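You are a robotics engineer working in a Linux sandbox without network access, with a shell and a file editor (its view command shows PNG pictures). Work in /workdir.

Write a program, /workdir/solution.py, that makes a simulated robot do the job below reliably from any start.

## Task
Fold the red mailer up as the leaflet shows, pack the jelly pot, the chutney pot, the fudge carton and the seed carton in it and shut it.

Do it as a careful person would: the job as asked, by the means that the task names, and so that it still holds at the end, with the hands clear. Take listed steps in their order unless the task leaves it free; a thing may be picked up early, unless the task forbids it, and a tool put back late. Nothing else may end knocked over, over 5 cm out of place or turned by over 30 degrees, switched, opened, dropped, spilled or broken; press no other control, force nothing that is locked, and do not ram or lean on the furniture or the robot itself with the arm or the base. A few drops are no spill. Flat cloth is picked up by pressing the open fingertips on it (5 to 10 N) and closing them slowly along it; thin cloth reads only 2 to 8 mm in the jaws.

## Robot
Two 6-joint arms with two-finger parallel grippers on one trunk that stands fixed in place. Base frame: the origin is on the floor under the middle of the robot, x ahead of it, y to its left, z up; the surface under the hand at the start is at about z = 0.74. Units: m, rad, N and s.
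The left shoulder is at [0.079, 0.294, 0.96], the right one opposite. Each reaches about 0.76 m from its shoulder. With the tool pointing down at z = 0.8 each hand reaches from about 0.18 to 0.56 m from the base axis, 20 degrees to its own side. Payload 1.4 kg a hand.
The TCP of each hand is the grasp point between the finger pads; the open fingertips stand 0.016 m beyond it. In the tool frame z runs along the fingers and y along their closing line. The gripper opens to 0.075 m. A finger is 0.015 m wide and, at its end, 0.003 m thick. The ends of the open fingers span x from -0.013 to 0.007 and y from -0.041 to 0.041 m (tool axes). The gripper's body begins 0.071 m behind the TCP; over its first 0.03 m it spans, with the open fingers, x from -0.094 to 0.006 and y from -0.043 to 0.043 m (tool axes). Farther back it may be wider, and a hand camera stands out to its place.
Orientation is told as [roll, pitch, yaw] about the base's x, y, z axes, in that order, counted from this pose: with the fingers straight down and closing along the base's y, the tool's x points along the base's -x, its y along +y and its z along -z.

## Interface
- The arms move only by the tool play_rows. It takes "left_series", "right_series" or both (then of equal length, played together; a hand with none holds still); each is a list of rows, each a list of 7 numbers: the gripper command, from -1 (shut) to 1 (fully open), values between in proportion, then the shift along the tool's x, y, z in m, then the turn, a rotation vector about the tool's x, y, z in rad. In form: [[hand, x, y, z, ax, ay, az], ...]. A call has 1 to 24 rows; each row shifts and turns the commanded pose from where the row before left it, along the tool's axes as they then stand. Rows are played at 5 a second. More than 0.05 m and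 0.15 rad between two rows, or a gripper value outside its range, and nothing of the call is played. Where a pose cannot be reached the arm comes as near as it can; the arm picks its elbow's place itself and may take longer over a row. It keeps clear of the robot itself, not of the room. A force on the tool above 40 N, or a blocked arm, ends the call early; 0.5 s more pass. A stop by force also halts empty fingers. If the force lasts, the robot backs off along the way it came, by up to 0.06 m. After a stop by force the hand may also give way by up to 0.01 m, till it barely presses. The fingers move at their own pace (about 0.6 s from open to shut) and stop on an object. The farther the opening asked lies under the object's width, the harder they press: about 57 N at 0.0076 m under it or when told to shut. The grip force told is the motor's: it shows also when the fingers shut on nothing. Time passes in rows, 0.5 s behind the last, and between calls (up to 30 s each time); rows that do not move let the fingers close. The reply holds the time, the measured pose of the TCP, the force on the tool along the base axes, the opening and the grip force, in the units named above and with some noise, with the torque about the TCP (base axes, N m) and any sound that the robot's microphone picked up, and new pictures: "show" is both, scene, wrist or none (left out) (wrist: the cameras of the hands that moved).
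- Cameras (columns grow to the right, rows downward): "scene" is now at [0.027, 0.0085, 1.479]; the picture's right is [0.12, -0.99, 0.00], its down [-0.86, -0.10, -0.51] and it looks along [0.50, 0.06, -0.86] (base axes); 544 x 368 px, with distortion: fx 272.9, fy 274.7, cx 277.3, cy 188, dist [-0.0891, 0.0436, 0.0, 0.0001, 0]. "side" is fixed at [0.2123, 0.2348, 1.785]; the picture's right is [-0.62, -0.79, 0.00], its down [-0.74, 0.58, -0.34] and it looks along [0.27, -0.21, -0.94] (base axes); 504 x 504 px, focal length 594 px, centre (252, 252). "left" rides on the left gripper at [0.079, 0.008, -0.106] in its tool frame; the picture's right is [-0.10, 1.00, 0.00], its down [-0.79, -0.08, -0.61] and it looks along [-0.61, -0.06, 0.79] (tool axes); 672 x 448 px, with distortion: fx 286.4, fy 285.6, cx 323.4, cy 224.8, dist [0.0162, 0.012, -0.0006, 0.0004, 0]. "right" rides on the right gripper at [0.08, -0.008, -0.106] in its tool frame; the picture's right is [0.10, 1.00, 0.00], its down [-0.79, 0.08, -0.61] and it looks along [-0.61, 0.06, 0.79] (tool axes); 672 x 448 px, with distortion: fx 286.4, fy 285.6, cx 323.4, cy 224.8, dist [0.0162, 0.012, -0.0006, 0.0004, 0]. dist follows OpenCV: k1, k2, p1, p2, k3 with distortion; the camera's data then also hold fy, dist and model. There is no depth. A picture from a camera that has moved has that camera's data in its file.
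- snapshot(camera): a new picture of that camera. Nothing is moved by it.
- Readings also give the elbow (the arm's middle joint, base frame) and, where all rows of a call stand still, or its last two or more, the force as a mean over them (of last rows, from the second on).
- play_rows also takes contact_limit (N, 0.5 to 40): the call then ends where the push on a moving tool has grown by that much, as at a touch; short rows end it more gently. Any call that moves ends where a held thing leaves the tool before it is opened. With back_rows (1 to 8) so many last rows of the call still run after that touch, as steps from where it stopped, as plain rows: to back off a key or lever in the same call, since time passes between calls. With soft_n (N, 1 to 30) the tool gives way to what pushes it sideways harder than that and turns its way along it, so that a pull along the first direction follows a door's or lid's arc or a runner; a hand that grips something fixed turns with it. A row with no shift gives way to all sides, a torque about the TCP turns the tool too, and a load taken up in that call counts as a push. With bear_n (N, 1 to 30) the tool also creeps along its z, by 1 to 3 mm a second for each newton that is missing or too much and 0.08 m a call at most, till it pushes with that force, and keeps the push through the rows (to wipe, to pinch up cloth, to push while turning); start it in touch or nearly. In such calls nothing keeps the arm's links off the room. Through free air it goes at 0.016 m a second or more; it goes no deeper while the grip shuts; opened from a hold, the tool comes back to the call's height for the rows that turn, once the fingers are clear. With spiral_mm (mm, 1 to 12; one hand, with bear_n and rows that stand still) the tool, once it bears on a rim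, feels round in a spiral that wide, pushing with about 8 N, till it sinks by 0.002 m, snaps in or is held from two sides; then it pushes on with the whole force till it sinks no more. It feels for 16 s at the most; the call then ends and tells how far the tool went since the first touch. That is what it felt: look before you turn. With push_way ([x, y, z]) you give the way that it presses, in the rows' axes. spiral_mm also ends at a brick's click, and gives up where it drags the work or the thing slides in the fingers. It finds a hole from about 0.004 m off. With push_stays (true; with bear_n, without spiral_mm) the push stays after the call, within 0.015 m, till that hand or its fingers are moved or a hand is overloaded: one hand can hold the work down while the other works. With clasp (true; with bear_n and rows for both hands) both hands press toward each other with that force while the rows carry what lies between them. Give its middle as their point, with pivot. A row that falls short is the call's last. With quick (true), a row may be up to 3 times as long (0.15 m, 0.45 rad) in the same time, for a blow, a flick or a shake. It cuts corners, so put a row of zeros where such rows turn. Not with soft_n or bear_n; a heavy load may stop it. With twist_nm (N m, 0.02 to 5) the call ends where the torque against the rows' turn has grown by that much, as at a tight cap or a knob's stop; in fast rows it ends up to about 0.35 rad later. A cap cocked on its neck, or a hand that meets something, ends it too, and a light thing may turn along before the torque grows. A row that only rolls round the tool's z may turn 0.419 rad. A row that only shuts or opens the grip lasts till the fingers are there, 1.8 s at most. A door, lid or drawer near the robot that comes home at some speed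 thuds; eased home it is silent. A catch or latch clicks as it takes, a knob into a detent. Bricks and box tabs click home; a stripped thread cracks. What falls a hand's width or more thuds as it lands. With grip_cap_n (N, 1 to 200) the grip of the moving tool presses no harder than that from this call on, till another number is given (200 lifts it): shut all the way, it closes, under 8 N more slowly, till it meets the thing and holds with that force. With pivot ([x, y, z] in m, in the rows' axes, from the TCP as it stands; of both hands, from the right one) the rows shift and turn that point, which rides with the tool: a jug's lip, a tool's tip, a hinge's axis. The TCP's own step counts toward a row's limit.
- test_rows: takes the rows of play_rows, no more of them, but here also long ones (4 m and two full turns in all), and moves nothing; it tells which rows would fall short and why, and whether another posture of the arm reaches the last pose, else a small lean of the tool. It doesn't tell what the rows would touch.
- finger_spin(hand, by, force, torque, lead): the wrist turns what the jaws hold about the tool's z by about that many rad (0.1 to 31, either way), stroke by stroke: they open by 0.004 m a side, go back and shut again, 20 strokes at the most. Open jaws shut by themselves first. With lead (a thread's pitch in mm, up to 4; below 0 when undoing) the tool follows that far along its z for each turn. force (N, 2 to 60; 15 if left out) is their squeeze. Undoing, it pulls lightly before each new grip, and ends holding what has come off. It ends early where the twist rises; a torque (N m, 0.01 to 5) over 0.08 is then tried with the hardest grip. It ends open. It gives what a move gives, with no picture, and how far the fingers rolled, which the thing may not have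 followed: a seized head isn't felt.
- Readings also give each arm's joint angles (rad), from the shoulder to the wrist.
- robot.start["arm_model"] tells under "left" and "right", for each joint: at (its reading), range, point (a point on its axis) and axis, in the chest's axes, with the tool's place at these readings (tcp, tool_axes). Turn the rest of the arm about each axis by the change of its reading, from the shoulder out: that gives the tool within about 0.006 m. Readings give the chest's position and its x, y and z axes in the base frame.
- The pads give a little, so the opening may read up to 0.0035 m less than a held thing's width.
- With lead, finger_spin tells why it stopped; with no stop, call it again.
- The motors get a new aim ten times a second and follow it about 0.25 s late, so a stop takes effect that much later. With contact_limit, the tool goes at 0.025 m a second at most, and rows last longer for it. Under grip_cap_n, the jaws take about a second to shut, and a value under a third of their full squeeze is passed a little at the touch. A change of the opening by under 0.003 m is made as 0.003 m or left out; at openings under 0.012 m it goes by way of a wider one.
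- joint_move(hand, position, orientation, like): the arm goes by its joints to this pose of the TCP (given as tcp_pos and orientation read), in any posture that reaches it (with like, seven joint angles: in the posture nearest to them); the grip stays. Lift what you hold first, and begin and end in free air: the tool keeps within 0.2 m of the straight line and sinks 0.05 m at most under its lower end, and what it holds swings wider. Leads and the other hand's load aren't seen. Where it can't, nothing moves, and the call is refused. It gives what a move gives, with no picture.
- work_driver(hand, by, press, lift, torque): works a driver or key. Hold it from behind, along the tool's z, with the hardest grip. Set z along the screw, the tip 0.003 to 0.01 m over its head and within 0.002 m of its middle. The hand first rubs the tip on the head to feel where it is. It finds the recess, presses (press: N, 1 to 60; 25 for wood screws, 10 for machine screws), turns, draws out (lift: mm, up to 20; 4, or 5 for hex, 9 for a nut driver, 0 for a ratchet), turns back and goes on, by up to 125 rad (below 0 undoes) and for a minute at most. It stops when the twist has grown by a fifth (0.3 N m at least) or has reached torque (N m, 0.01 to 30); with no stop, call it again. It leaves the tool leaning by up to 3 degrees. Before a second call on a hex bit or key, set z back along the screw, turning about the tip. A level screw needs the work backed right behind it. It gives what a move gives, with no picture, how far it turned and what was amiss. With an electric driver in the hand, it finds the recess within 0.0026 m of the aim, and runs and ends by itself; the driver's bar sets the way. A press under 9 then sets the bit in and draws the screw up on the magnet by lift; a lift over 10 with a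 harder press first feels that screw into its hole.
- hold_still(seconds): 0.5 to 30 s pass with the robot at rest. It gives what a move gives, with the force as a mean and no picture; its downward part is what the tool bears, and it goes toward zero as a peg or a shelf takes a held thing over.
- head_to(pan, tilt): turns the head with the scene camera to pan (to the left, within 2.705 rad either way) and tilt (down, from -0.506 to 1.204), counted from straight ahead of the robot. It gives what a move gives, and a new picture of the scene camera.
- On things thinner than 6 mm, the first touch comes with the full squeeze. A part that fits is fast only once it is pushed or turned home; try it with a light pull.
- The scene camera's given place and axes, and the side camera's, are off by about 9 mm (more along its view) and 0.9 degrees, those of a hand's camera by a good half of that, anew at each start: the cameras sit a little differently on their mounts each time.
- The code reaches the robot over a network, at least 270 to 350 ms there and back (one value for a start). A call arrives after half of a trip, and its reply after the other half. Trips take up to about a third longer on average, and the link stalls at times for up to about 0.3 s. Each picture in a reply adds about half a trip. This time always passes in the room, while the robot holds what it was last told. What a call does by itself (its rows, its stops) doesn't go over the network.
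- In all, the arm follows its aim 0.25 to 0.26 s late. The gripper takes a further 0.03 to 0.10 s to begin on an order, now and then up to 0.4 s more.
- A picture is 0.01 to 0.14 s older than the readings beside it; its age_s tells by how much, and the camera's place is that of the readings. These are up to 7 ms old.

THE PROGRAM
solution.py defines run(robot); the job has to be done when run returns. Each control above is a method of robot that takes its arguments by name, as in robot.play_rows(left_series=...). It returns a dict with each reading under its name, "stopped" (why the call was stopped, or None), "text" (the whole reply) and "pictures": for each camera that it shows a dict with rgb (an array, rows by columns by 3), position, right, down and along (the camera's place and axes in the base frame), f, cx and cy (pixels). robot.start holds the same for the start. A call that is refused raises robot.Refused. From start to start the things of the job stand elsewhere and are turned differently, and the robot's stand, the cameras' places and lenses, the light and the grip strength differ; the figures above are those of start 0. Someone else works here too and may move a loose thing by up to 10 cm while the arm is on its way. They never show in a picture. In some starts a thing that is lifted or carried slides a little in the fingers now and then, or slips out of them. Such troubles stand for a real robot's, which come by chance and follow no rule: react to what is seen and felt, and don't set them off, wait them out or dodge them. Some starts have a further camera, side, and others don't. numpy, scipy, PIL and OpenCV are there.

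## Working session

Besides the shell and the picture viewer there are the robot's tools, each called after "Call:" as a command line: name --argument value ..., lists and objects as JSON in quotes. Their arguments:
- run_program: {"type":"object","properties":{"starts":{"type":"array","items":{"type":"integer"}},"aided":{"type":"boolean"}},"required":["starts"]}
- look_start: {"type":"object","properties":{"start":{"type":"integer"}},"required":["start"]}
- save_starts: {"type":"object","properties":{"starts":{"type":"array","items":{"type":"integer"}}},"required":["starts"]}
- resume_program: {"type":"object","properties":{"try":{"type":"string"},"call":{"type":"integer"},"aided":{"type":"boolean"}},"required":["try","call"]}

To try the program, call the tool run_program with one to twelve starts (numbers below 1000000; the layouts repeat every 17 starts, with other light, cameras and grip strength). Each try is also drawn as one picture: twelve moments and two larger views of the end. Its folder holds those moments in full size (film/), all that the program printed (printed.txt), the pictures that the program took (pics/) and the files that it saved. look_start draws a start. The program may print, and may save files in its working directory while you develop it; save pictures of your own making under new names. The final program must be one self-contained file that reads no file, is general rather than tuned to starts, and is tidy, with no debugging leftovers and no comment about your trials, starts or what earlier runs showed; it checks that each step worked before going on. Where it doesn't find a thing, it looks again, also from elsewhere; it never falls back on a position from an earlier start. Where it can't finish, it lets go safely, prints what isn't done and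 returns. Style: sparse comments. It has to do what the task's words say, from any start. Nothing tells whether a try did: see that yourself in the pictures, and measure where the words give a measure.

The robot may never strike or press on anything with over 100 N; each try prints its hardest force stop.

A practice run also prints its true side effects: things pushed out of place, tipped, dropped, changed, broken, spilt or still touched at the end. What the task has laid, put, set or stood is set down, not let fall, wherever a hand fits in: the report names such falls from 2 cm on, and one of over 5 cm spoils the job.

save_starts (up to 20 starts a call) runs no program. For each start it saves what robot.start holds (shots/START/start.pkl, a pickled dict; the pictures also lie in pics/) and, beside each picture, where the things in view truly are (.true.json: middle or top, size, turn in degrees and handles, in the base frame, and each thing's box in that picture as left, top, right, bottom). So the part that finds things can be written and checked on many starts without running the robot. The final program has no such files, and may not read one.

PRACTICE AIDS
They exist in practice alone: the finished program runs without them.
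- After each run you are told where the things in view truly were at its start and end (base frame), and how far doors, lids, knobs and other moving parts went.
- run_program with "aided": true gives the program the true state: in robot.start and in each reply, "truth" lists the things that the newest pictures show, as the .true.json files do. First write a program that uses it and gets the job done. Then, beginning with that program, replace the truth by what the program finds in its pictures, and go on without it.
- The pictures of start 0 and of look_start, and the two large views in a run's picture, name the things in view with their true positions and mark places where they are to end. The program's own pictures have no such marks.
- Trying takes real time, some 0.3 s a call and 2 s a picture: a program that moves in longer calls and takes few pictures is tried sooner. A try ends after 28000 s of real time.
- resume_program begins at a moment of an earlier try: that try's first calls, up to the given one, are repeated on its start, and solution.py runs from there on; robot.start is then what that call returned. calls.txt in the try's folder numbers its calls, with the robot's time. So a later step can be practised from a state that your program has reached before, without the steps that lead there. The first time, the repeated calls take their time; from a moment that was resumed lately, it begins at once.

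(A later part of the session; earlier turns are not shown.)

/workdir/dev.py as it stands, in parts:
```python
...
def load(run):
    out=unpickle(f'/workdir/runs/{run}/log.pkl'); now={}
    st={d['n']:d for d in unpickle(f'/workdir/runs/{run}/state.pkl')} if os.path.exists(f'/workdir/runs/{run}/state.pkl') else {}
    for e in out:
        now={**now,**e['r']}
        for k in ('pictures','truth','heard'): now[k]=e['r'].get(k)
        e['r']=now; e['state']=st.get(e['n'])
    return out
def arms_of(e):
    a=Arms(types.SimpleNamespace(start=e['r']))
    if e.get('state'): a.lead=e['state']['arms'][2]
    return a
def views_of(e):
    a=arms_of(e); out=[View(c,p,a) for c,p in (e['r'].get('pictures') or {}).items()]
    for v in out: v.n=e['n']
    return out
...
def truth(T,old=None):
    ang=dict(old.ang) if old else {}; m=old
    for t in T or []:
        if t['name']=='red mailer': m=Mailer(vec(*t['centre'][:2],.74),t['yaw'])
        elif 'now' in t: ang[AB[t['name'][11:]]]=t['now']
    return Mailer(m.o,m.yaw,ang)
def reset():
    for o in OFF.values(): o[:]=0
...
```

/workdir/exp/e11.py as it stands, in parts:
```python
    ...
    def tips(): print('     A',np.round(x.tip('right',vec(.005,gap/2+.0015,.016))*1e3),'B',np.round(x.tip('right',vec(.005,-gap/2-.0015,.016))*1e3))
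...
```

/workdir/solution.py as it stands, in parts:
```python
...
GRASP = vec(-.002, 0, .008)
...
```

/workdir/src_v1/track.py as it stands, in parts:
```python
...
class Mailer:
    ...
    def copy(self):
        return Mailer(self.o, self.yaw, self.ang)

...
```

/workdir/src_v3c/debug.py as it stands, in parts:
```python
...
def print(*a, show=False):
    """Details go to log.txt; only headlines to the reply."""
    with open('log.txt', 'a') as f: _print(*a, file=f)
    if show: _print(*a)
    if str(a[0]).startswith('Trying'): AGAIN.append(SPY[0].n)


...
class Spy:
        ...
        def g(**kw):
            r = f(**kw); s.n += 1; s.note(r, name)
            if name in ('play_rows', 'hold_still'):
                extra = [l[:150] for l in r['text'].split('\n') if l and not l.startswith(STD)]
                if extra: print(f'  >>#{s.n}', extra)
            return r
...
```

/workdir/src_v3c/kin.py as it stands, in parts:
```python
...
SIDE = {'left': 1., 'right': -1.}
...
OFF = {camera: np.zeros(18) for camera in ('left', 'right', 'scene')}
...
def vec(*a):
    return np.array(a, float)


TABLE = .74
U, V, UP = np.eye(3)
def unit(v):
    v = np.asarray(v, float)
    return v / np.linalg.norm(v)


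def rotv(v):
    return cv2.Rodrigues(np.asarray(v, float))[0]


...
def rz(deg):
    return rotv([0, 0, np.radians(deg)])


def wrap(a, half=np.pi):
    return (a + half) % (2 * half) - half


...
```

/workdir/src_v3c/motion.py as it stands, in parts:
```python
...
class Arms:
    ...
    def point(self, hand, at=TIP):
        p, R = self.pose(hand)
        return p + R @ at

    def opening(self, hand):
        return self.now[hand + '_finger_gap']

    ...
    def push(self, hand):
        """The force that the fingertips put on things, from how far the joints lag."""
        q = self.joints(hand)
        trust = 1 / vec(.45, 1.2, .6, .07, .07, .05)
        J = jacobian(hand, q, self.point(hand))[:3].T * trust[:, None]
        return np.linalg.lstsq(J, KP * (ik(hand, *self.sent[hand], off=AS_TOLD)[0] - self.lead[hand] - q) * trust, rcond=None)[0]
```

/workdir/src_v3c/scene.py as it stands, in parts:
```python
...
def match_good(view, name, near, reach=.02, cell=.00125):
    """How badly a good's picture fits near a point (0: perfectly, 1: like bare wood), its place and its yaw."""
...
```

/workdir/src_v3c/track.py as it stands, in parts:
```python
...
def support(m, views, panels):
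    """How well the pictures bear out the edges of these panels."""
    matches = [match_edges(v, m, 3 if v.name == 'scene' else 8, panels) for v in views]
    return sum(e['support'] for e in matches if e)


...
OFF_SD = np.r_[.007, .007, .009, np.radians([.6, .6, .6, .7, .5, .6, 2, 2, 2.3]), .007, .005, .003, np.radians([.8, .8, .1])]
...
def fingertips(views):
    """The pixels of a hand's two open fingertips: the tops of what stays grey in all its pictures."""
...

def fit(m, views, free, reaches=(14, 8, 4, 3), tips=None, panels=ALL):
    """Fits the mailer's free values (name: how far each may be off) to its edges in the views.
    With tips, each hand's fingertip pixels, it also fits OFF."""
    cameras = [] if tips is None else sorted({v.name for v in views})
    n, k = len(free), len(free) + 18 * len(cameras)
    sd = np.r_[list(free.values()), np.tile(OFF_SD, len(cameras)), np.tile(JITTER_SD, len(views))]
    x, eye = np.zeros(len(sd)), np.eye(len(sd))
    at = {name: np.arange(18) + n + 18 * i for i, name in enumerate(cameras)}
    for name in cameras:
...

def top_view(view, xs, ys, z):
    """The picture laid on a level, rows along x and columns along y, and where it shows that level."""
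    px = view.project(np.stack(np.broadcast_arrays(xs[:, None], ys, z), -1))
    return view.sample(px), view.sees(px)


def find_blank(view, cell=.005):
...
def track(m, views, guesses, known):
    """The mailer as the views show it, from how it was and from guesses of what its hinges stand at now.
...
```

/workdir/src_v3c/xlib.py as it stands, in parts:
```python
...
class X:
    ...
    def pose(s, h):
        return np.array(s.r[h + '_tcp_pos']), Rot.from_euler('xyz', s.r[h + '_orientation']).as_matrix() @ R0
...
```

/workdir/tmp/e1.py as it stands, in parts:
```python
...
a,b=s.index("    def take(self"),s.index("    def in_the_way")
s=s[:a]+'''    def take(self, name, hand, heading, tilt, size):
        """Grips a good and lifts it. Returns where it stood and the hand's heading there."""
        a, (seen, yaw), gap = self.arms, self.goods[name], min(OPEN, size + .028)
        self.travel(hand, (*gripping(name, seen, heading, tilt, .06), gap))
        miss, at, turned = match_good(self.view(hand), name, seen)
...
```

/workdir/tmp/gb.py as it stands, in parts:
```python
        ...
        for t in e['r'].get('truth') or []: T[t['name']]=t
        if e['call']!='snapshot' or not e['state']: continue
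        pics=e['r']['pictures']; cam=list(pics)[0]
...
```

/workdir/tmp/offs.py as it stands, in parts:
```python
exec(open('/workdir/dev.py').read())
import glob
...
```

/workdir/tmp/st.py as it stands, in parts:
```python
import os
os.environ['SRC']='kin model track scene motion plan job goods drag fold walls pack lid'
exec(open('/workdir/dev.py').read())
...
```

```bash
cd /workdir && cat > tmp/sag.py <<'E'
import os,sys
os.environ['SRC']='kin model track scene motion plan job goods'
exec(open('/workdir/dev.py').read())
MODE=sys.argv[1]
N=7
for c in OFF: OFF[c]=np.zeros(18+N)
AS_TOLD=np.zeros(18+N)
_fk=fk
def arm_errors(hand, off):
    off = OFF[hand] if off is None else off
    foot, R = vec(.06, .3 * SIDE[hand], .96), rotv(off[15:18])
    return off[6:12], R, foot - R @ foot + off[12:15]
def fk(hand,q,links=False,off=None):
    o=(OFF[hand] if off is None else off); k=o[18:]; q=np.array(q,float); t=(q+o[6:12]).T
    ph=t[1]+t[2]-np.pi/2; ps=ph+t[3]; A,B,C=np.sin(t[1]),np.cos(ph-.24),np.cos(ps)*(.4+.6*np.sin(t[4]))
    z=0*A
    d=np.array([z,k[0]*A+k[1]*B+k[2]*C,k[3]*B+k[4]*C,k[5]*C,k[6]*np.sin(ps)*np.cos(t[4]),z]).T
    return _fk(hand,q+d,links,off)
src=open('/workdir/src/track.py').read()
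i=src.index('def fit('); j=src.index('def top_view')
exec(src[i:j].replace('18',str(18+N)))
base=OFF_SD.copy(); MEAN=np.zeros(18+N)
if MODE=='old': OFF_SD=np.r_[base,[1e-6]*N]
elif MODE=='free': OFF_SD=np.r_[base,np.radians([1,1,1,1,1,1,1])]; OFF_SD[15:17]=np.radians(.1)
elif MODE=='both': OFF_SD=np.r_[base,np.radians([1,1,1,1,1,1,1])]
elif MODE=='notilt': OFF_SD=np.r_[base,[1e-6]*N]; OFF_SD[15:17]=np.radians(.1)
rows=[];bias=[]
for run in sys.argv[2:]:
    reset(); L=load(run); n1=next(e['n'] for e in L if e['state'] and e['state'].get('mark')=='room')
    for e in L:
        if e['state']: e['state']['off']=None
    V=[v for e in L[1:] if e['n']<n1 and e['call']=='snapshot' for v in views_of(e)]
    m=find_blank(V[0]); tips={h:fingertips([v for v in V if v.name==h]) for h in SIDE}; tips={h:t for h,t in tips.items() if t is not None}
    f=fit(m,V,dict(x=.03,y=.03,yaw=4),(48,32,20,12,6,3),tips)
    J=np.array([v.jitter for v in V if v.name in SIDE])
    t=next(t for t in L[0]['r']['truth'] if t['name']=='red mailer'); dy=wrap(f.yaw-t['yaw'],180); G=(rz(dy),f.o-rz(dy)@vec(*t['centre'][:2],TABLE))
    T={};b=[]
    for k,e in enumerate(L):
        for t in e['r'].get('truth') or []: T[t['name']]=t
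        if e['call']!='snapshot' or not e['state'] or e['n']<n1: continue
        cam=list(e['r']['pictures'])[0]
        if cam=='scene': continue
        v=views_of(e)[0]; p,R=arms_of(e).pose(cam); g=p+R@GRASP
        for name,(seen,yaw) in e['state']['job']['goods'].items():
            tr=G[0]@np.array(T[name]['centre'])+G[1]
            if np.linalg.norm((g-tr)[:2])<.025 and g[2]<.84 and T[name]['tilt']<5:
                miss,at,_=match_good(v,name,vec(*tr[:2],TABLE)); h=unit(np.r_[np.cross(R[:,1],UP)[:2],0]); h*=np.sign(h@-R[:,0])
                b.append(((at-tr)@h*1e3,(at-tr)@np.cross(UP,h)*1e3*SIDE[cam],miss))
    bias+=b
    print(run,f'share {f.share:.3f} jit {np.sqrt((J[:,:3]**2).mean())*1e3:.2f} {np.degrees(np.sqrt((J[:,3:]**2).mean())):.3f} gauge',np.round(G[1][:2]*1e3),round(dy,1),'bias',np.round(np.array(b)[:,0]))
    rows+=[OFF['left'].copy(),OFF['right']*np.r_[[1]*15,-1,1,1,[1]*N]]
A=np.array(rows)*np.r_[[1e3]*3,[57.3]*9,[1e3]*3,[57.3]*(3+N)]
print(MODE,'mean',np.round(A.mean(0),2)[6:].tolist()); print(' sd  ',np.round(A.std(0),2)[6:].tolist()); print('bias',np.mean(bias,0),np.std(bias,0))
E
R="066_start0 066_start2 066_start13 066_start15 066_start8 066_start10"; (python3 tmp/sag.py old $R > tmp/s1.txt 2>&1; python3 tmp/sag.py notilt $R >> tmp/s1.txt 2>&1) & (python3 tmp/sag.py free $R > tmp/s2.txt 2>&1; python3 tmp/sag.py both $R >> tmp/s2.txt 2>&1); wait; cat tmp/s1.txt tmp/s2.txt
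```

```text
066_start0 share 0.648 jit 0.28 0.050 gauge [6. 1.] -0.4 bias [ 2.  0.  2.  5.  3.  1. 12. 10.]
066_start2 share 0.649 jit 0.31 0.054 gauge [-1. -2.] -0.5 bias [ 7.  1.  5.  5.  2. 13. 12.]
066_start13 share 0.671 jit 0.28 0.048 gauge [ 3. -2.] 0.3 bias [ 5.  8.  3. 21. 10. 11.  8.  4.]
066_start15 share 0.675 jit 0.29 0.056 gauge [6. 0.] -1.1 bias [ 2. -3.  4.  7.  1. -1.  8.  8.]
066_start8 share 0.651 jit 0.32 0.053 gauge [-5.  4.] 0.4 bias [3. 1. 2. 9. 6. 8.]
066_start10 share 0.621 jit 0.26 0.052 gauge [1. 1.] 0.3 bias [4. 2. 0. 6. 6. 7. 5.]
old mean [-0.0, 0.3, 0.09, -0.16, -0.18, 0.03, 1.42, 0.18, 0.97, 0.63, -0.52, -0.0, 0.0, 0.0, 0.0, 0.0, 0.0, 0.0, 0.0]
 sd   [0.34, 0.12, 0.2, 1.93, 1.79, 1.36, 5.83, 1.34, 1.16, 0.16, 0.22, 0.01, 0.0, 0.0, 0.0, 0.0, 0.0, 0.0, 0.0]
bias [5.347 1.204 0.114] [4.323 1.765 0.049]
066_start0 share 0.636 jit 0.39 0.063 gauge [6. 1.] -0.3 bias [-2. -1. -0.  1. -1. -2.  3.  3.]
066_start2 share 0.639 jit 0.42 0.068 gauge [-1. -2.] -0.4 bias [ 3. -1.  2.  3.  1.  3.  6.]
066_start13 share 0.658 jit 0.33 0.060 gauge [ 2. -3.] 0.3 bias [ 2.  2.  3. 10.  6.  6.  5. -1.]
066_start15 share 0.668 jit 0.40 0.072 gauge [ 5. -0.] -1.1 bias [ 1. -4. -0. -1. -3. -3.  4.  3.]
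066_start8 share 0.635 jit 0.37 0.058 gauge [-6.  5.] 0.3 bias [-1. -1.  1.  1. -1.  3.]
066_start10 share 0.618 jit 0.38 0.060 gauge [1. 1.] 0.3 bias [ 3. -0. -3.  4.  2.  1.  1.]
notilt mean [-0.06, 0.38, 0.06, -0.26, 0.09, -0.07, 1.54, 0.2, 1.84, 0.16, -0.09, -0.0, 0.0, 0.0, 0.0, 0.0, 0.0, 0.0, -0.0]
 sd   [0.33, 0.15, 0.22, 1.94, 1.79, 1.38, 5.71, 1.38, 1.04, 0.03, 0.03, 0.01, 0.0, 0.0, 0.0, 0.0, 0.0, 0.0, 0.0]
bias [1.258 1.879 0.117] [2.784 1.651 0.036]
066_start0 share 0.644 jit 0.22 0.037 gauge [6. 0.] -0.3 bias [-5. -2.  1. -3. -4. -5. -2. -0.]
066_start2 share 0.653 jit 0.28 0.043 gauge [-2. -2.] -0.5 bias [ 2. -2.  2. -2. -1.  0.  4.]
066_start13 share 0.671 jit 0.24 0.038 gauge [ 2. -2.] 0.3 bias [ 0.  0.  3.  6.  3.  4.  5. -1.]
066_start15 share 0.676 jit 0.26 0.042 gauge [ 5. -0.] -1.1 bias [ 1. -4. -3. -7. -5. -5.  3.  0.]
066_start8 share 0.662 jit 0.30 0.044 gauge [-6.  5.] 0.3 bias [ 2. -3.  2. -3. -2.  2.]
066_start10 share 0.626 jit 0.24 0.040 gauge [1. 1.] 0.3 bias [ 2. -3. -3.  0. -0. -2. -0.]
free mean [-0.08, -0.21, -0.15, -0.2, 0.28, -0.12, 1.61, 0.2, 1.4, 0.07, -0.07, -0.0, 0.51, -0.07, 0.1, 0.4, 0.65, 0.06, 0.15]
 sd   [0.34, 0.09, 0.13, 1.87, 1.82, 1.38, 5.81, 1.7, 0.86, 0.03, 0.02, 0.01, 0.14, 0.2, 0.15, 0.26, 0.15, 0.19, 0.13]
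bias [-0.56   1.651  0.123] [2.962 2.024 0.035]
066_start0 share 0.651 jit 0.17 0.027 gauge [6. 1.] -0.4 bias [-2. -1.  3.  1. -3. -3.  5.  5.]
066_start2 share 0.656 jit 0.21 0.033 gauge [-2. -2.] -0.5 bias [ 7. -1.  2. -1. -3.  7.  7.]
066_start13 share 0.675 jit 0.18 0.027 gauge [ 2. -2.] 0.3 bias [1. 3. 3. 7. 4. 4. 4. 1.]
066_start15 share 0.680 jit 0.20 0.034 gauge [6. 0.] -1.1 bias [ 1. -2. -0. -1. -3. -4.  4.  2.]
066_start8 share 0.664 jit 0.24 0.036 gauge [-6.  5.] 0.4 bias [3. 0. 1. 3. 2. 2.]
066_start10 share 0.626 jit 0.19 0.032 gauge [1. 1.] 0.3 bias [ 1. -0. -1.  2.  0. -2.  1.]
both mean [-0.01, 0.0, -0.03, -0.11, 0.03, -0.02, 1.52, 0.2, 0.45, 0.18, -0.7, -0.0, 0.41, 0.2, -0.07, 0.21, 0.53, 0.19, 0.4]
 sd   [0.34, 0.1, 0.13, 1.87, 1.78, 1.36, 5.85, 1.36, 1.04, 0.2, 0.22, 0.01, 0.12, 0.1, 0.18, 0.27, 0.16, 0.19, 0.16]
bias [1.338 0.38  0.115] [2.994 2.013 0.035]
```

```bash
cd /workdir && python3 - <<'E'
s=open('tmp/sag.py').read()
s=s.replace("""    foot, R = vec(.06, .3 * SIDE[hand], .96), rotv(off[15:18])""","""    foot, R = vec(.06, .3 * SIDE[hand], .96), rotv(off[15:18]+(off is not AS_TOLD)*MEAN[15:18]*(SIDE[hand],1,1))""")
s=s.replace("k=o[18:];","k=o[18:]+(off is not AS_TOLD)*MEAN[18:];")
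s=s.replace("base=OFF_SD.copy(); MEAN=np.zeros(18+N)","base=OFF_SD.copy(); MEAN=np.zeros(18+N); MEAN[15:]=np.radians(eval(os.environ.get('MEAN','[0]*10')))")
s=s.replace("elif MODE=='notilt'","elif MODE=='fixed': OFF_SD=np.r_[base,[1e-6]*N]; OFF_SD[15:17]=np.radians(float(os.environ['TILT']))\nelif MODE=='notilt'")
s=s.replace("rows+=[OFF['left'].copy(),OFF['right']*np.r_[[1]*15,-1,1,1,[1]*N]]","rows+=[OFF['left']+MEAN,OFF['right']*np.r_[[1]*15,-1,1,1,[1]*N]+MEAN]")
open('tmp/sag.py','w').write(s)
E
export MEAN="[.18,-.7,0,.41,.2,-.07,.21,.53,.19,.4]"
R1="066_start0 066_start2 066_start13 066_start15 066_start8 066_start10 066_start3"; R2="066_start12 065_start1 065_start4 065_start5 065_start6 065_start7 065_start16"; python3 tmp/sag.py both $R1 > tmp/s1.txt 2>&1 & python3 tmp/sag.py both $R2 > tmp/s2.txt 2>&1; wait; cat tmp/s1.txt tmp/s2.txt
```

```text
066_start0 share 0.650 jit 0.16 0.027 gauge [6. 1.] -0.4 bias [-2. -1.  3.  1. -3. -3.  5.  3.]
066_start2 share 0.655 jit 0.20 0.033 gauge [-2. -2.] -0.5 bias [ 7. -1.  2. -2. -3.  6.  7.]
066_start13 share 0.675 jit 0.18 0.028 gauge [ 2. -2.] 0.3 bias [ 1.  3.  4.  6.  4.  4.  3. -1.]
066_start15 share 0.681 jit 0.20 0.033 gauge [6. 0.] -1.1 bias [ 1. -2. -0. -2. -3. -4.  3.  2.]
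066_start8 share 0.667 jit 0.24 0.036 gauge [-6.  5.] 0.4 bias [3. 0. 1. 3. 2. 1.]
066_start10 share 0.628 jit 0.18 0.032 gauge [1. 1.] 0.3 bias [ 1. -0. -1.  1.  0. -3. -1.]
066_start3 share 0.646 jit 0.22 0.030 gauge [-3. -2.] 0.6 bias [-3. -3.  1. -0.  3.  0. -5. -3.]
both mean [0.03, 0.04, -0.03, 0.03, 0.07, 0.29, 1.26, 0.35, 0.26, 0.06, -0.87, 0.0, 0.42, 0.37, -0.14, 0.21, 0.65, 0.16, 0.54]
 sd   [0.36, 0.1, 0.13, 1.76, 1.68, 1.45, 5.49, 1.55, 1.03, 0.22, 0.2, 0.01, 0.12, 0.11, 0.21, 0.26, 0.19, 0.17, 0.14]
bias [0.654 0.184 0.118] [2.932 2.12  0.037]
066_start12 share 0.703 jit 0.19 0.034 gauge [3. 0.] -0.8 bias [ 4.  4. -0. -1. 11. 12.]
065_start1 share 0.689 jit 0.22 0.039 gauge [-0. -5.] 0.3 bias [5. 2. 2. 1. 3.]
065_start4 share 0.670 jit 0.19 0.033 gauge [-0.  0.] -0.3 bias [0. 3. 2. 0. 1. 1. 1. 1.]
065_start5 share 0.709 jit 0.17 0.034 gauge [-2.  4.] 0.3 bias [2. 1. 1. 3.]
065_start6 share 0.636 jit 0.24 0.032 gauge [3. 1.] -0.6 bias [-4.  2. -2. -2. -0. -3. -5.]
065_start7 share 0.657 jit 0.20 0.037 gauge [-1.  3.] 0.1 bias [ 1.  0. -1.  4.]
065_start16 share 0.700 jit 0.20 0.027 gauge [-1.  1.] -0.3 bias [4. 1. 1.]
both mean [-0.06, 0.05, 0.04, 0.1, -0.17, 0.39, 1.75, 0.11, 0.49, 0.19, -0.94, -0.0, 0.46, 0.35, -0.15, 0.23, 0.66, 0.13, 0.51]
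 sd   [0.48, 0.1, 0.14, 1.37, 1.92, 1.96, 5.45, 1.94, 0.55, 0.25, 0.25, 0.01, 0.11, 0.22, 0.2, 0.33, 0.3, 0.18, 0.13]
bias [1.567 0.071 0.116] [3.136 2.286 0.033]
```

```bash
cd /workdir && export MEAN="[.1,-.95,0,.44,.38,-.15,.22,.68,.14,.55]"
R1="066_start0 066_start2 066_start13 066_start15 066_start8 066_start10 066_start3 066_start12 065_start1 065_start4 065_start5 065_start6 065_start7 065_start16"; TILT=.3 python3 tmp/sag.py fixed $R1 > tmp/s1.txt 2>&1 & TILT=.1 python3 tmp/sag.py fixed $R1 > tmp/s2.txt 2>&1; wait; cat tmp/s1.txt tmp/s2.txt
```

```text
066_start0 share 0.648 jit 0.18 0.032 gauge [6. 1.] -0.4 bias [-3. -1.  3.  1. -2. -5.  3.  3.]
066_start2 share 0.656 jit 0.21 0.035 gauge [-1. -2.] -0.5 bias [ 6. -1.  2. -1. -3.  6.  6.]
066_start13 share 0.674 jit 0.19 0.029 gauge [ 2. -2.] 0.3 bias [-1.  4.  3.  8.  4.  6.  3. -1.]
066_start15 share 0.681 jit 0.22 0.034 gauge [6. 0.] -1.1 bias [ 2. -2. -0. -3. -3. -4.  2.  1.]
066_start8 share 0.664 jit 0.26 0.040 gauge [-5.  5.] 0.4 bias [3. 0. 1. 1. 1. 2.]
066_start10 share 0.627 jit 0.19 0.034 gauge [1. 1.] 0.3 bias [ 1. -1. -1.  2. -0. -2.  0.]
066_start3 share 0.647 jit 0.21 0.030 gauge [-3. -2.] 0.6 bias [-3. -1.  1. -0.  1.  0. -4. -3.]
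066_start12 share 0.702 jit 0.21 0.036 gauge [3. 0.] -0.8 bias [ 4.  4. -0. -1.  9.  9.]
065_start1 share 0.689 jit 0.23 0.042 gauge [-0. -5.] 0.3 bias [ 4.  2.  2. -1.  5.  3.]
065_start4 share 0.668 jit 0.20 0.034 gauge [0. 0.] -0.3 bias [-1.  3.  2.  2.  2.  1.  1. -1.]
065_start5 share 0.710 jit 0.20 0.038 gauge [-2.  3.] 0.4 bias [3. 1. 2. 3.]
065_start6 share 0.636 jit 0.24 0.031 gauge [3. 1.] -0.6 bias [-4.  1. -0. -1. -0. -3. -3.]
065_start7 share 0.659 jit 0.23 0.039 gauge [-1.  3.] 0.1 bias [ 0. -0.  2.  2.]
065_start16 share 0.699 jit 0.22 0.032 gauge [-1.  1.] -0.3 bias [3. 1. 1.]
fixed mean [-0.01, 0.07, -0.01, 0.08, -0.04, 0.34, 1.49, 0.21, 0.32, 0.1, -0.95, -0.0, 0.44, 0.38, -0.15, 0.22, 0.68, 0.14, 0.55]
 sd   [0.43, 0.13, 0.22, 1.66, 1.81, 1.72, 5.46, 1.77, 0.92, 0.16, 0.15, 0.01, 0.0, 0.0, 0.0, 0.0, 0.0, 0.0, 0.0]
bias [0.968 0.019 0.117] [2.854 2.003 0.034]
066_start0 share 0.647 jit 0.19 0.036 gauge [6. 1.] -0.3 bias [-2. -1.  3.  1. -2. -4.  2.  2.]
066_start2 share 0.656 jit 0.22 0.038 gauge [-2. -2.] -0.5 bias [ 6. -1.  1.  0. -1.  4.  6.]
066_start13 share 0.674 jit 0.19 0.029 gauge [ 2. -2.] 0.3 bias [-1.  4.  3.  8.  4.  4.  3.  0.]
066_start15 share 0.680 jit 0.23 0.035 gauge [6. 0.] -1.1 bias [ 2. -2. -0. -3. -4. -4.  4.  2.]
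066_start8 share 0.664 jit 0.27 0.045 gauge [-5.  5.] 0.4 bias [ 4.  0.  1. -0. -0.  2.]
066_start10 share 0.627 jit 0.19 0.038 gauge [1. 1.] 0.3 bias [ 1. -1. -0.  2.  1. -1.  1.]
066_start3 share 0.646 jit 0.22 0.033 gauge [-3. -2.] 0.6 bias [-1. -1.  1. -0.  3.  0. -2. -0.]
066_start12 share 0.701 jit 0.22 0.037 gauge [3. 0.] -0.8 bias [ 4.  4. -1. -1.  6.  8.]
065_start1 share 0.689 jit 0.25 0.045 gauge [-0. -5.] 0.3 bias [ 4.  1.  1. -1.  3.  2.]
065_start4 share 0.668 jit 0.21 0.035 gauge [-0.  0.] -0.3 bias [-1.  2.  2.  1.  1.  1.  1. -1.]
065_start5 share 0.713 jit 0.23 0.043 gauge [-3.  3.] 0.4 bias [4. 2. 3. 4.]
065_start6 share 0.635 jit 0.24 0.031 gauge [3. 1.] -0.6 bias [-4.  1. -0. -0.  1. -3. -3.]
065_start7 share 0.659 jit 0.23 0.040 gauge [-1.  4.] 0.1 bias [1. 1. 2. 2.]
065_start16 share 0.698 jit 0.25 0.038 gauge [-0.  1.] -0.3 bias [1. 1. 1.]
fixed mean [-0.01, 0.07, -0.01, 0.08, -0.05, 0.34, 1.49, 0.2, 0.31, 0.1, -0.95, -0.0, 0.44, 0.38, -0.15, 0.22, 0.68, 0.14, 0.55]
 sd   [0.44, 0.17, 0.23, 1.67, 1.78, 1.71, 5.44, 1.78, 0.94, 0.05, 0.04, 0.01, 0.0, 0.0, 0.0, 0.0, 0.0, 0.0, 0.0]
bias [ 1.056 -0.069  0.116] [2.517 1.934 0.034]
```

```bash
cd /workdir && cat > tmp/gt.py <<'E'
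# gt.py RUN name hand from to : where a good truly is, with the hand
exec(open('/workdir/dev.py').read())
run,name,hand,a,b=sys.argv[1:6]; L=load(run)
for e in L:
    if int(a)<=e['n']<=int(b) and e['state']:
        d=e['state']; G=d['gauge']
        for c in OFF: OFF[c][:]=d['off'][c]
        t=[t for t in e['r'].get('truth') or [] if t['name'].startswith(name)]; A=arms_of(e)
        print(e['n'],e['call'][:5],f"{e['r']['t']:.1f}",np.round((A.point(hand)-UP*TABLE)*1e3),f"g{A.opening(hand)*1e3:.0f}",np.round(A.push(hand),1),*[(np.round((G[0]@t['centre']+G[1]-UP*TABLE)*1e3),t['yaw'],t['tilt']) for t in t],e['r'].get('heard') or '',e['r'].get('stopped') or '')
E
python3 tmp/gt.py 066_start8 fudge right 92 104;  python3 tmp/gt.py 066_start8 fudge right 566 580; python3 tmp/gt.py 066_start15 chutney left 562 586
```

```text
92 snaps 175.9 [ 318. -257.   66.] g62 [-0.3  0.   3.7] (array([ 316., -256.,   10.]), -34.0, 0)  
93 play_ 177.7 [ 319. -257.   52.] g62 [-0.2 -0.1  3.5] (array([ 316., -256.,   10.]), -34.0, 0)  
94 play_ 179.0 [ 317. -255.   49.] g62 [-0.1 -0.4  3.3] (array([ 316., -256.,   10.]), -34.0, 0)  
95 play_ 181.1 [ 318. -255.    4.] g62 [-0.1 -0.5  4.2] (array([ 316., -256.,   10.]), -34.0, 0)  
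96 play_ 184.6 [ 318. -256.    4.] g34 [-0.1 -0.5  4.2] (array([ 317., -254.,   10.]), -33.0, 0)  
97 play_ 186.1 [ 319. -255.   35.] g34 [ 0.2 -0.2 -3.7] (array([ 317., -254.,   41.]), -33.0, 0)  
98 play_ 189.5 [ 303. -498.   32.] g34 [-0.3  0.  -0.4] (array([ 299., -496.,   35.]), -40.0, 0)  
99 play_ 190.8 [ 301. -501.   33.] g34 [0.  0.2 0.2] (array([ 296., -498.,   35.]), -41.0, 0)  
100 play_ 192.1 [ 298. -499.   37.] g34 [-0.   0.2  1.1] (array([ 293., -496.,   40.]), -41.0, 0)  
101 play_ 194.4 [ 296. -498.    7.] g34 [-0.1  0.2  3.6] (array([ 292., -495.,   10.]), -41.0, 0)  
102 play_ 196.3 [ 294. -497.    7.] g43 [-0.1  0.2  2.3] (array([ 292., -495.,   10.]), -41.0, 0)  
103 play_ 197.6 [ 295. -498.   61.] g43 [ 0.3 -0.1 -3.2] (array([ 292., -495.,   10.]), -41.0, 0)  
104 play_ 200.3 [ 234. -538.  224.] g43 [ 0.4 -0.1 -2.5] (array([ 292., -495.,   10.]), -41.0, 0)  
566 play_ 1060.1 [ 239. -538.  220.] g32 [0.3 0.  0.9] (array([ 292., -495.,   10.]), -41.0, 0)  
567 play_ 1061.2 [ 239. -538.  220.] g32 [0.3 0.  0.9] (array([ 292., -495.,   10.]), -41.0, 0)  
568 snaps 1061.2 [ 239. -538.  220.] g32 [0.3 0.  0.9] (array([ 292., -495.,   10.]), -41.0, 0)  
569 play_ 1065.3 [ 298. -496.   65.] g62 [-0.3 -0.1  3.1] (array([ 292., -495.,   10.]), -41.0, 0)  
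570 snaps 1065.3 [ 298. -496.   65.] g62 [-0.3 -0.1  3.1] (array([ 292., -495.,   10.]), -41.0, 0)  
571 play_ 1067.1 [ 300. -498.   49.] g62 [-0.3 -0.   3.2] (array([ 303., -441.,   10.]), -41.0, 0)  
572 play_ 1068.4 [ 298. -499.   47.] g62 [-0.1  0.2  2.1] (array([ 303., -441.,   10.]), -41.0, 0)  
573 play_ 1069.7 [ 299. -500.   52.] g62 [0.1 0.1 0.5] (array([ 303., -441.,   10.]), -41.0, 0)  
574 play_ 1071.8 [ 300. -502.   25.] g62 [-0.1  0.2  3.4] (array([ 303., -441.,   10.]), -41.0, 1)  
575 play_ 1076.8 [ 298. -502.    7.] g0 [-0.1  0.2  3.5] (array([ 291., -456.,   17.]), -31.0, 90)  
576 play_ 1078.1 [ 298. -502.    7.] g0 [-0.1  0.2  3.5] (array([ 291., -456.,   17.]), -31.0, 90)  
577 play_ 1079.4 [ 298. -502.    7.] g0 [-0.1  0.2  3.5] (array([ 291., -456.,   17.]), -31.0, 90)  
578 play_ 1081.1 [ 298. -501.   66.] g62 [ 0.1 -0.3 -3.1] (array([ 295., -451.,   17.]), -21.0, 90)  
579 play_ 1082.5 [ 299. -503.   80.] g62 [ 0.3 -0.1 -3. ] (array([ 295., -451.,   17.]), -21.0, 90)  
580 play_ 1084.0 [ 299. -503.   80.] g62 [ 0.3 -0.1 -3. ] (array([ 295., -451.,   17.]), -21.0, 90)  
562 play_ 986.7 [398. 451.  42.] g43 [ 0.9  0.2 -3.4] (array([398., 449.,  46.]), -145.0, 0)  
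563 snaps 986.7 [398. 451.  42.] g43 [ 0.9  0.2 -3.4] (array([398., 449.,  46.]), -145.0, 0)  
564 play_ 991.9 [386.  49.  96.] g43 [ 0.1 -0.2 -0.7] (array([383.,  49., 104.]), -168.0, 1)  
565 play_ 993.1 [389.  48.  96.] g43 [ 0.2 -0.  -1.2] (array([385.,  48., 104.]), -169.0, 0)  
566 play_ 996.1 [397.  43.  39.] g43 [-0.8  0.3  2.8] (array([393.,  42.,  47.]), -167.0, 13)  
567 play_ 998.1 [386.  49.  97.] g43 [ 0.8  0.1 -2.2] (array([383.,  49., 106.]), -167.0, 11)  
568 play_ 1002.5 [400. 449.  38.] g43 [-0.9 -0.2  3.3] (array([400., 446.,  42.]), -143.0, 11)  
569 play_ 1003.9 [399. 449.  37.] g43 [-0.3 -0.3  1.7] (array([398., 446.,  41.]), -144.0, 10)  
570 play_ 1005.1 [400. 452.  42.] g43 [ 0.4 -0.3 -0.9] (array([400., 449.,  46.]), -144.0, 11)  
571 play_ 1007.4 [403. 453.  15.] g43 [-0.8 -0.8  3.6] (array([403., 450.,  20.]), -144.0, 12)  
572 play_ 1009.2 [405. 455.  16.] g53 [ 0.2 -0.4 -0. ] (array([403., 451.,  16.]), -144.0, 0)  
573 play_ 1010.4 [407. 457.  72.] g53 [ 1.1  0.  -3.2] (array([403., 451.,  16.]), -144.0, 0)  
574 play_ 1012.8 [409. 457.  72.] g53 [ 0.9  0.5 -3.2] (array([403., 451.,  16.]), -144.0, 0)  
575 play_ 1014.0 [414. 459.  88.] g53 [ 1.1  0.2 -3.1] (array([403., 451.,  16.]), -144.0, 0)  
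576 play_ 1015.2 [413. 460.  88.] g53 [ 1.1  0.2 -3.1] (array([403., 451.,  16.]), -144.0, 0)  
577 play_ 1016.4 [414. 460.  88.] g53 [ 1.1  0.2 -3.1] (array([403., 451.,  16.]), -144.0, 0)  
578 play_ 1019.2 [240. 541. 220.] g53 [ 0.4  0.1 -2.5] (array([403., 451.,  16.]), -144.0, 0)  
579 play_ 1020.7 [241. 541. 220.] g53 [ 0.4  0.1 -2.5] (array([403., 451.,  16.]), -144.0, 0)  
580 snaps 1020.7 [241. 541. 220.] g53 [ 0.4  0.1 -2.5] (array([403., 451.,  16.]), -144.0, 0)  
581 snaps 1020.7 [241. 541. 220.] g53 [ 0.4  0.1 -2.5] (array([403., 451.,  16.]), -144.0, 0)  
582 play_ 1025.6 [403. 449.  72.] g72 [-0.9 -0.1  3.1] (array([412., 386.,  16.]), -144.0, 0)  
583 snaps 1025.6 [403. 449.  72.] g72 [-0.9 -0.1  3.1] (array([412., 386.,  16.]), -144.0, 0)  
584 play_ 1027.2 [402. 448.  72.] g72 [-0.9 -0.1  3.1] (array([412., 386.,  16.]), -144.0, 0)  
585 play_ 1028.4 [400. 445.  78.] g72 [-0.1  0.2  0. ] (array([412., 386.,  16.]), -144.0, 0)  
586 play_ 1029.8 [400. 445.  78.] g72 [-0.1  0.2  0. ] (array([412., 386.,  16.]), -144.0, 0)  
```

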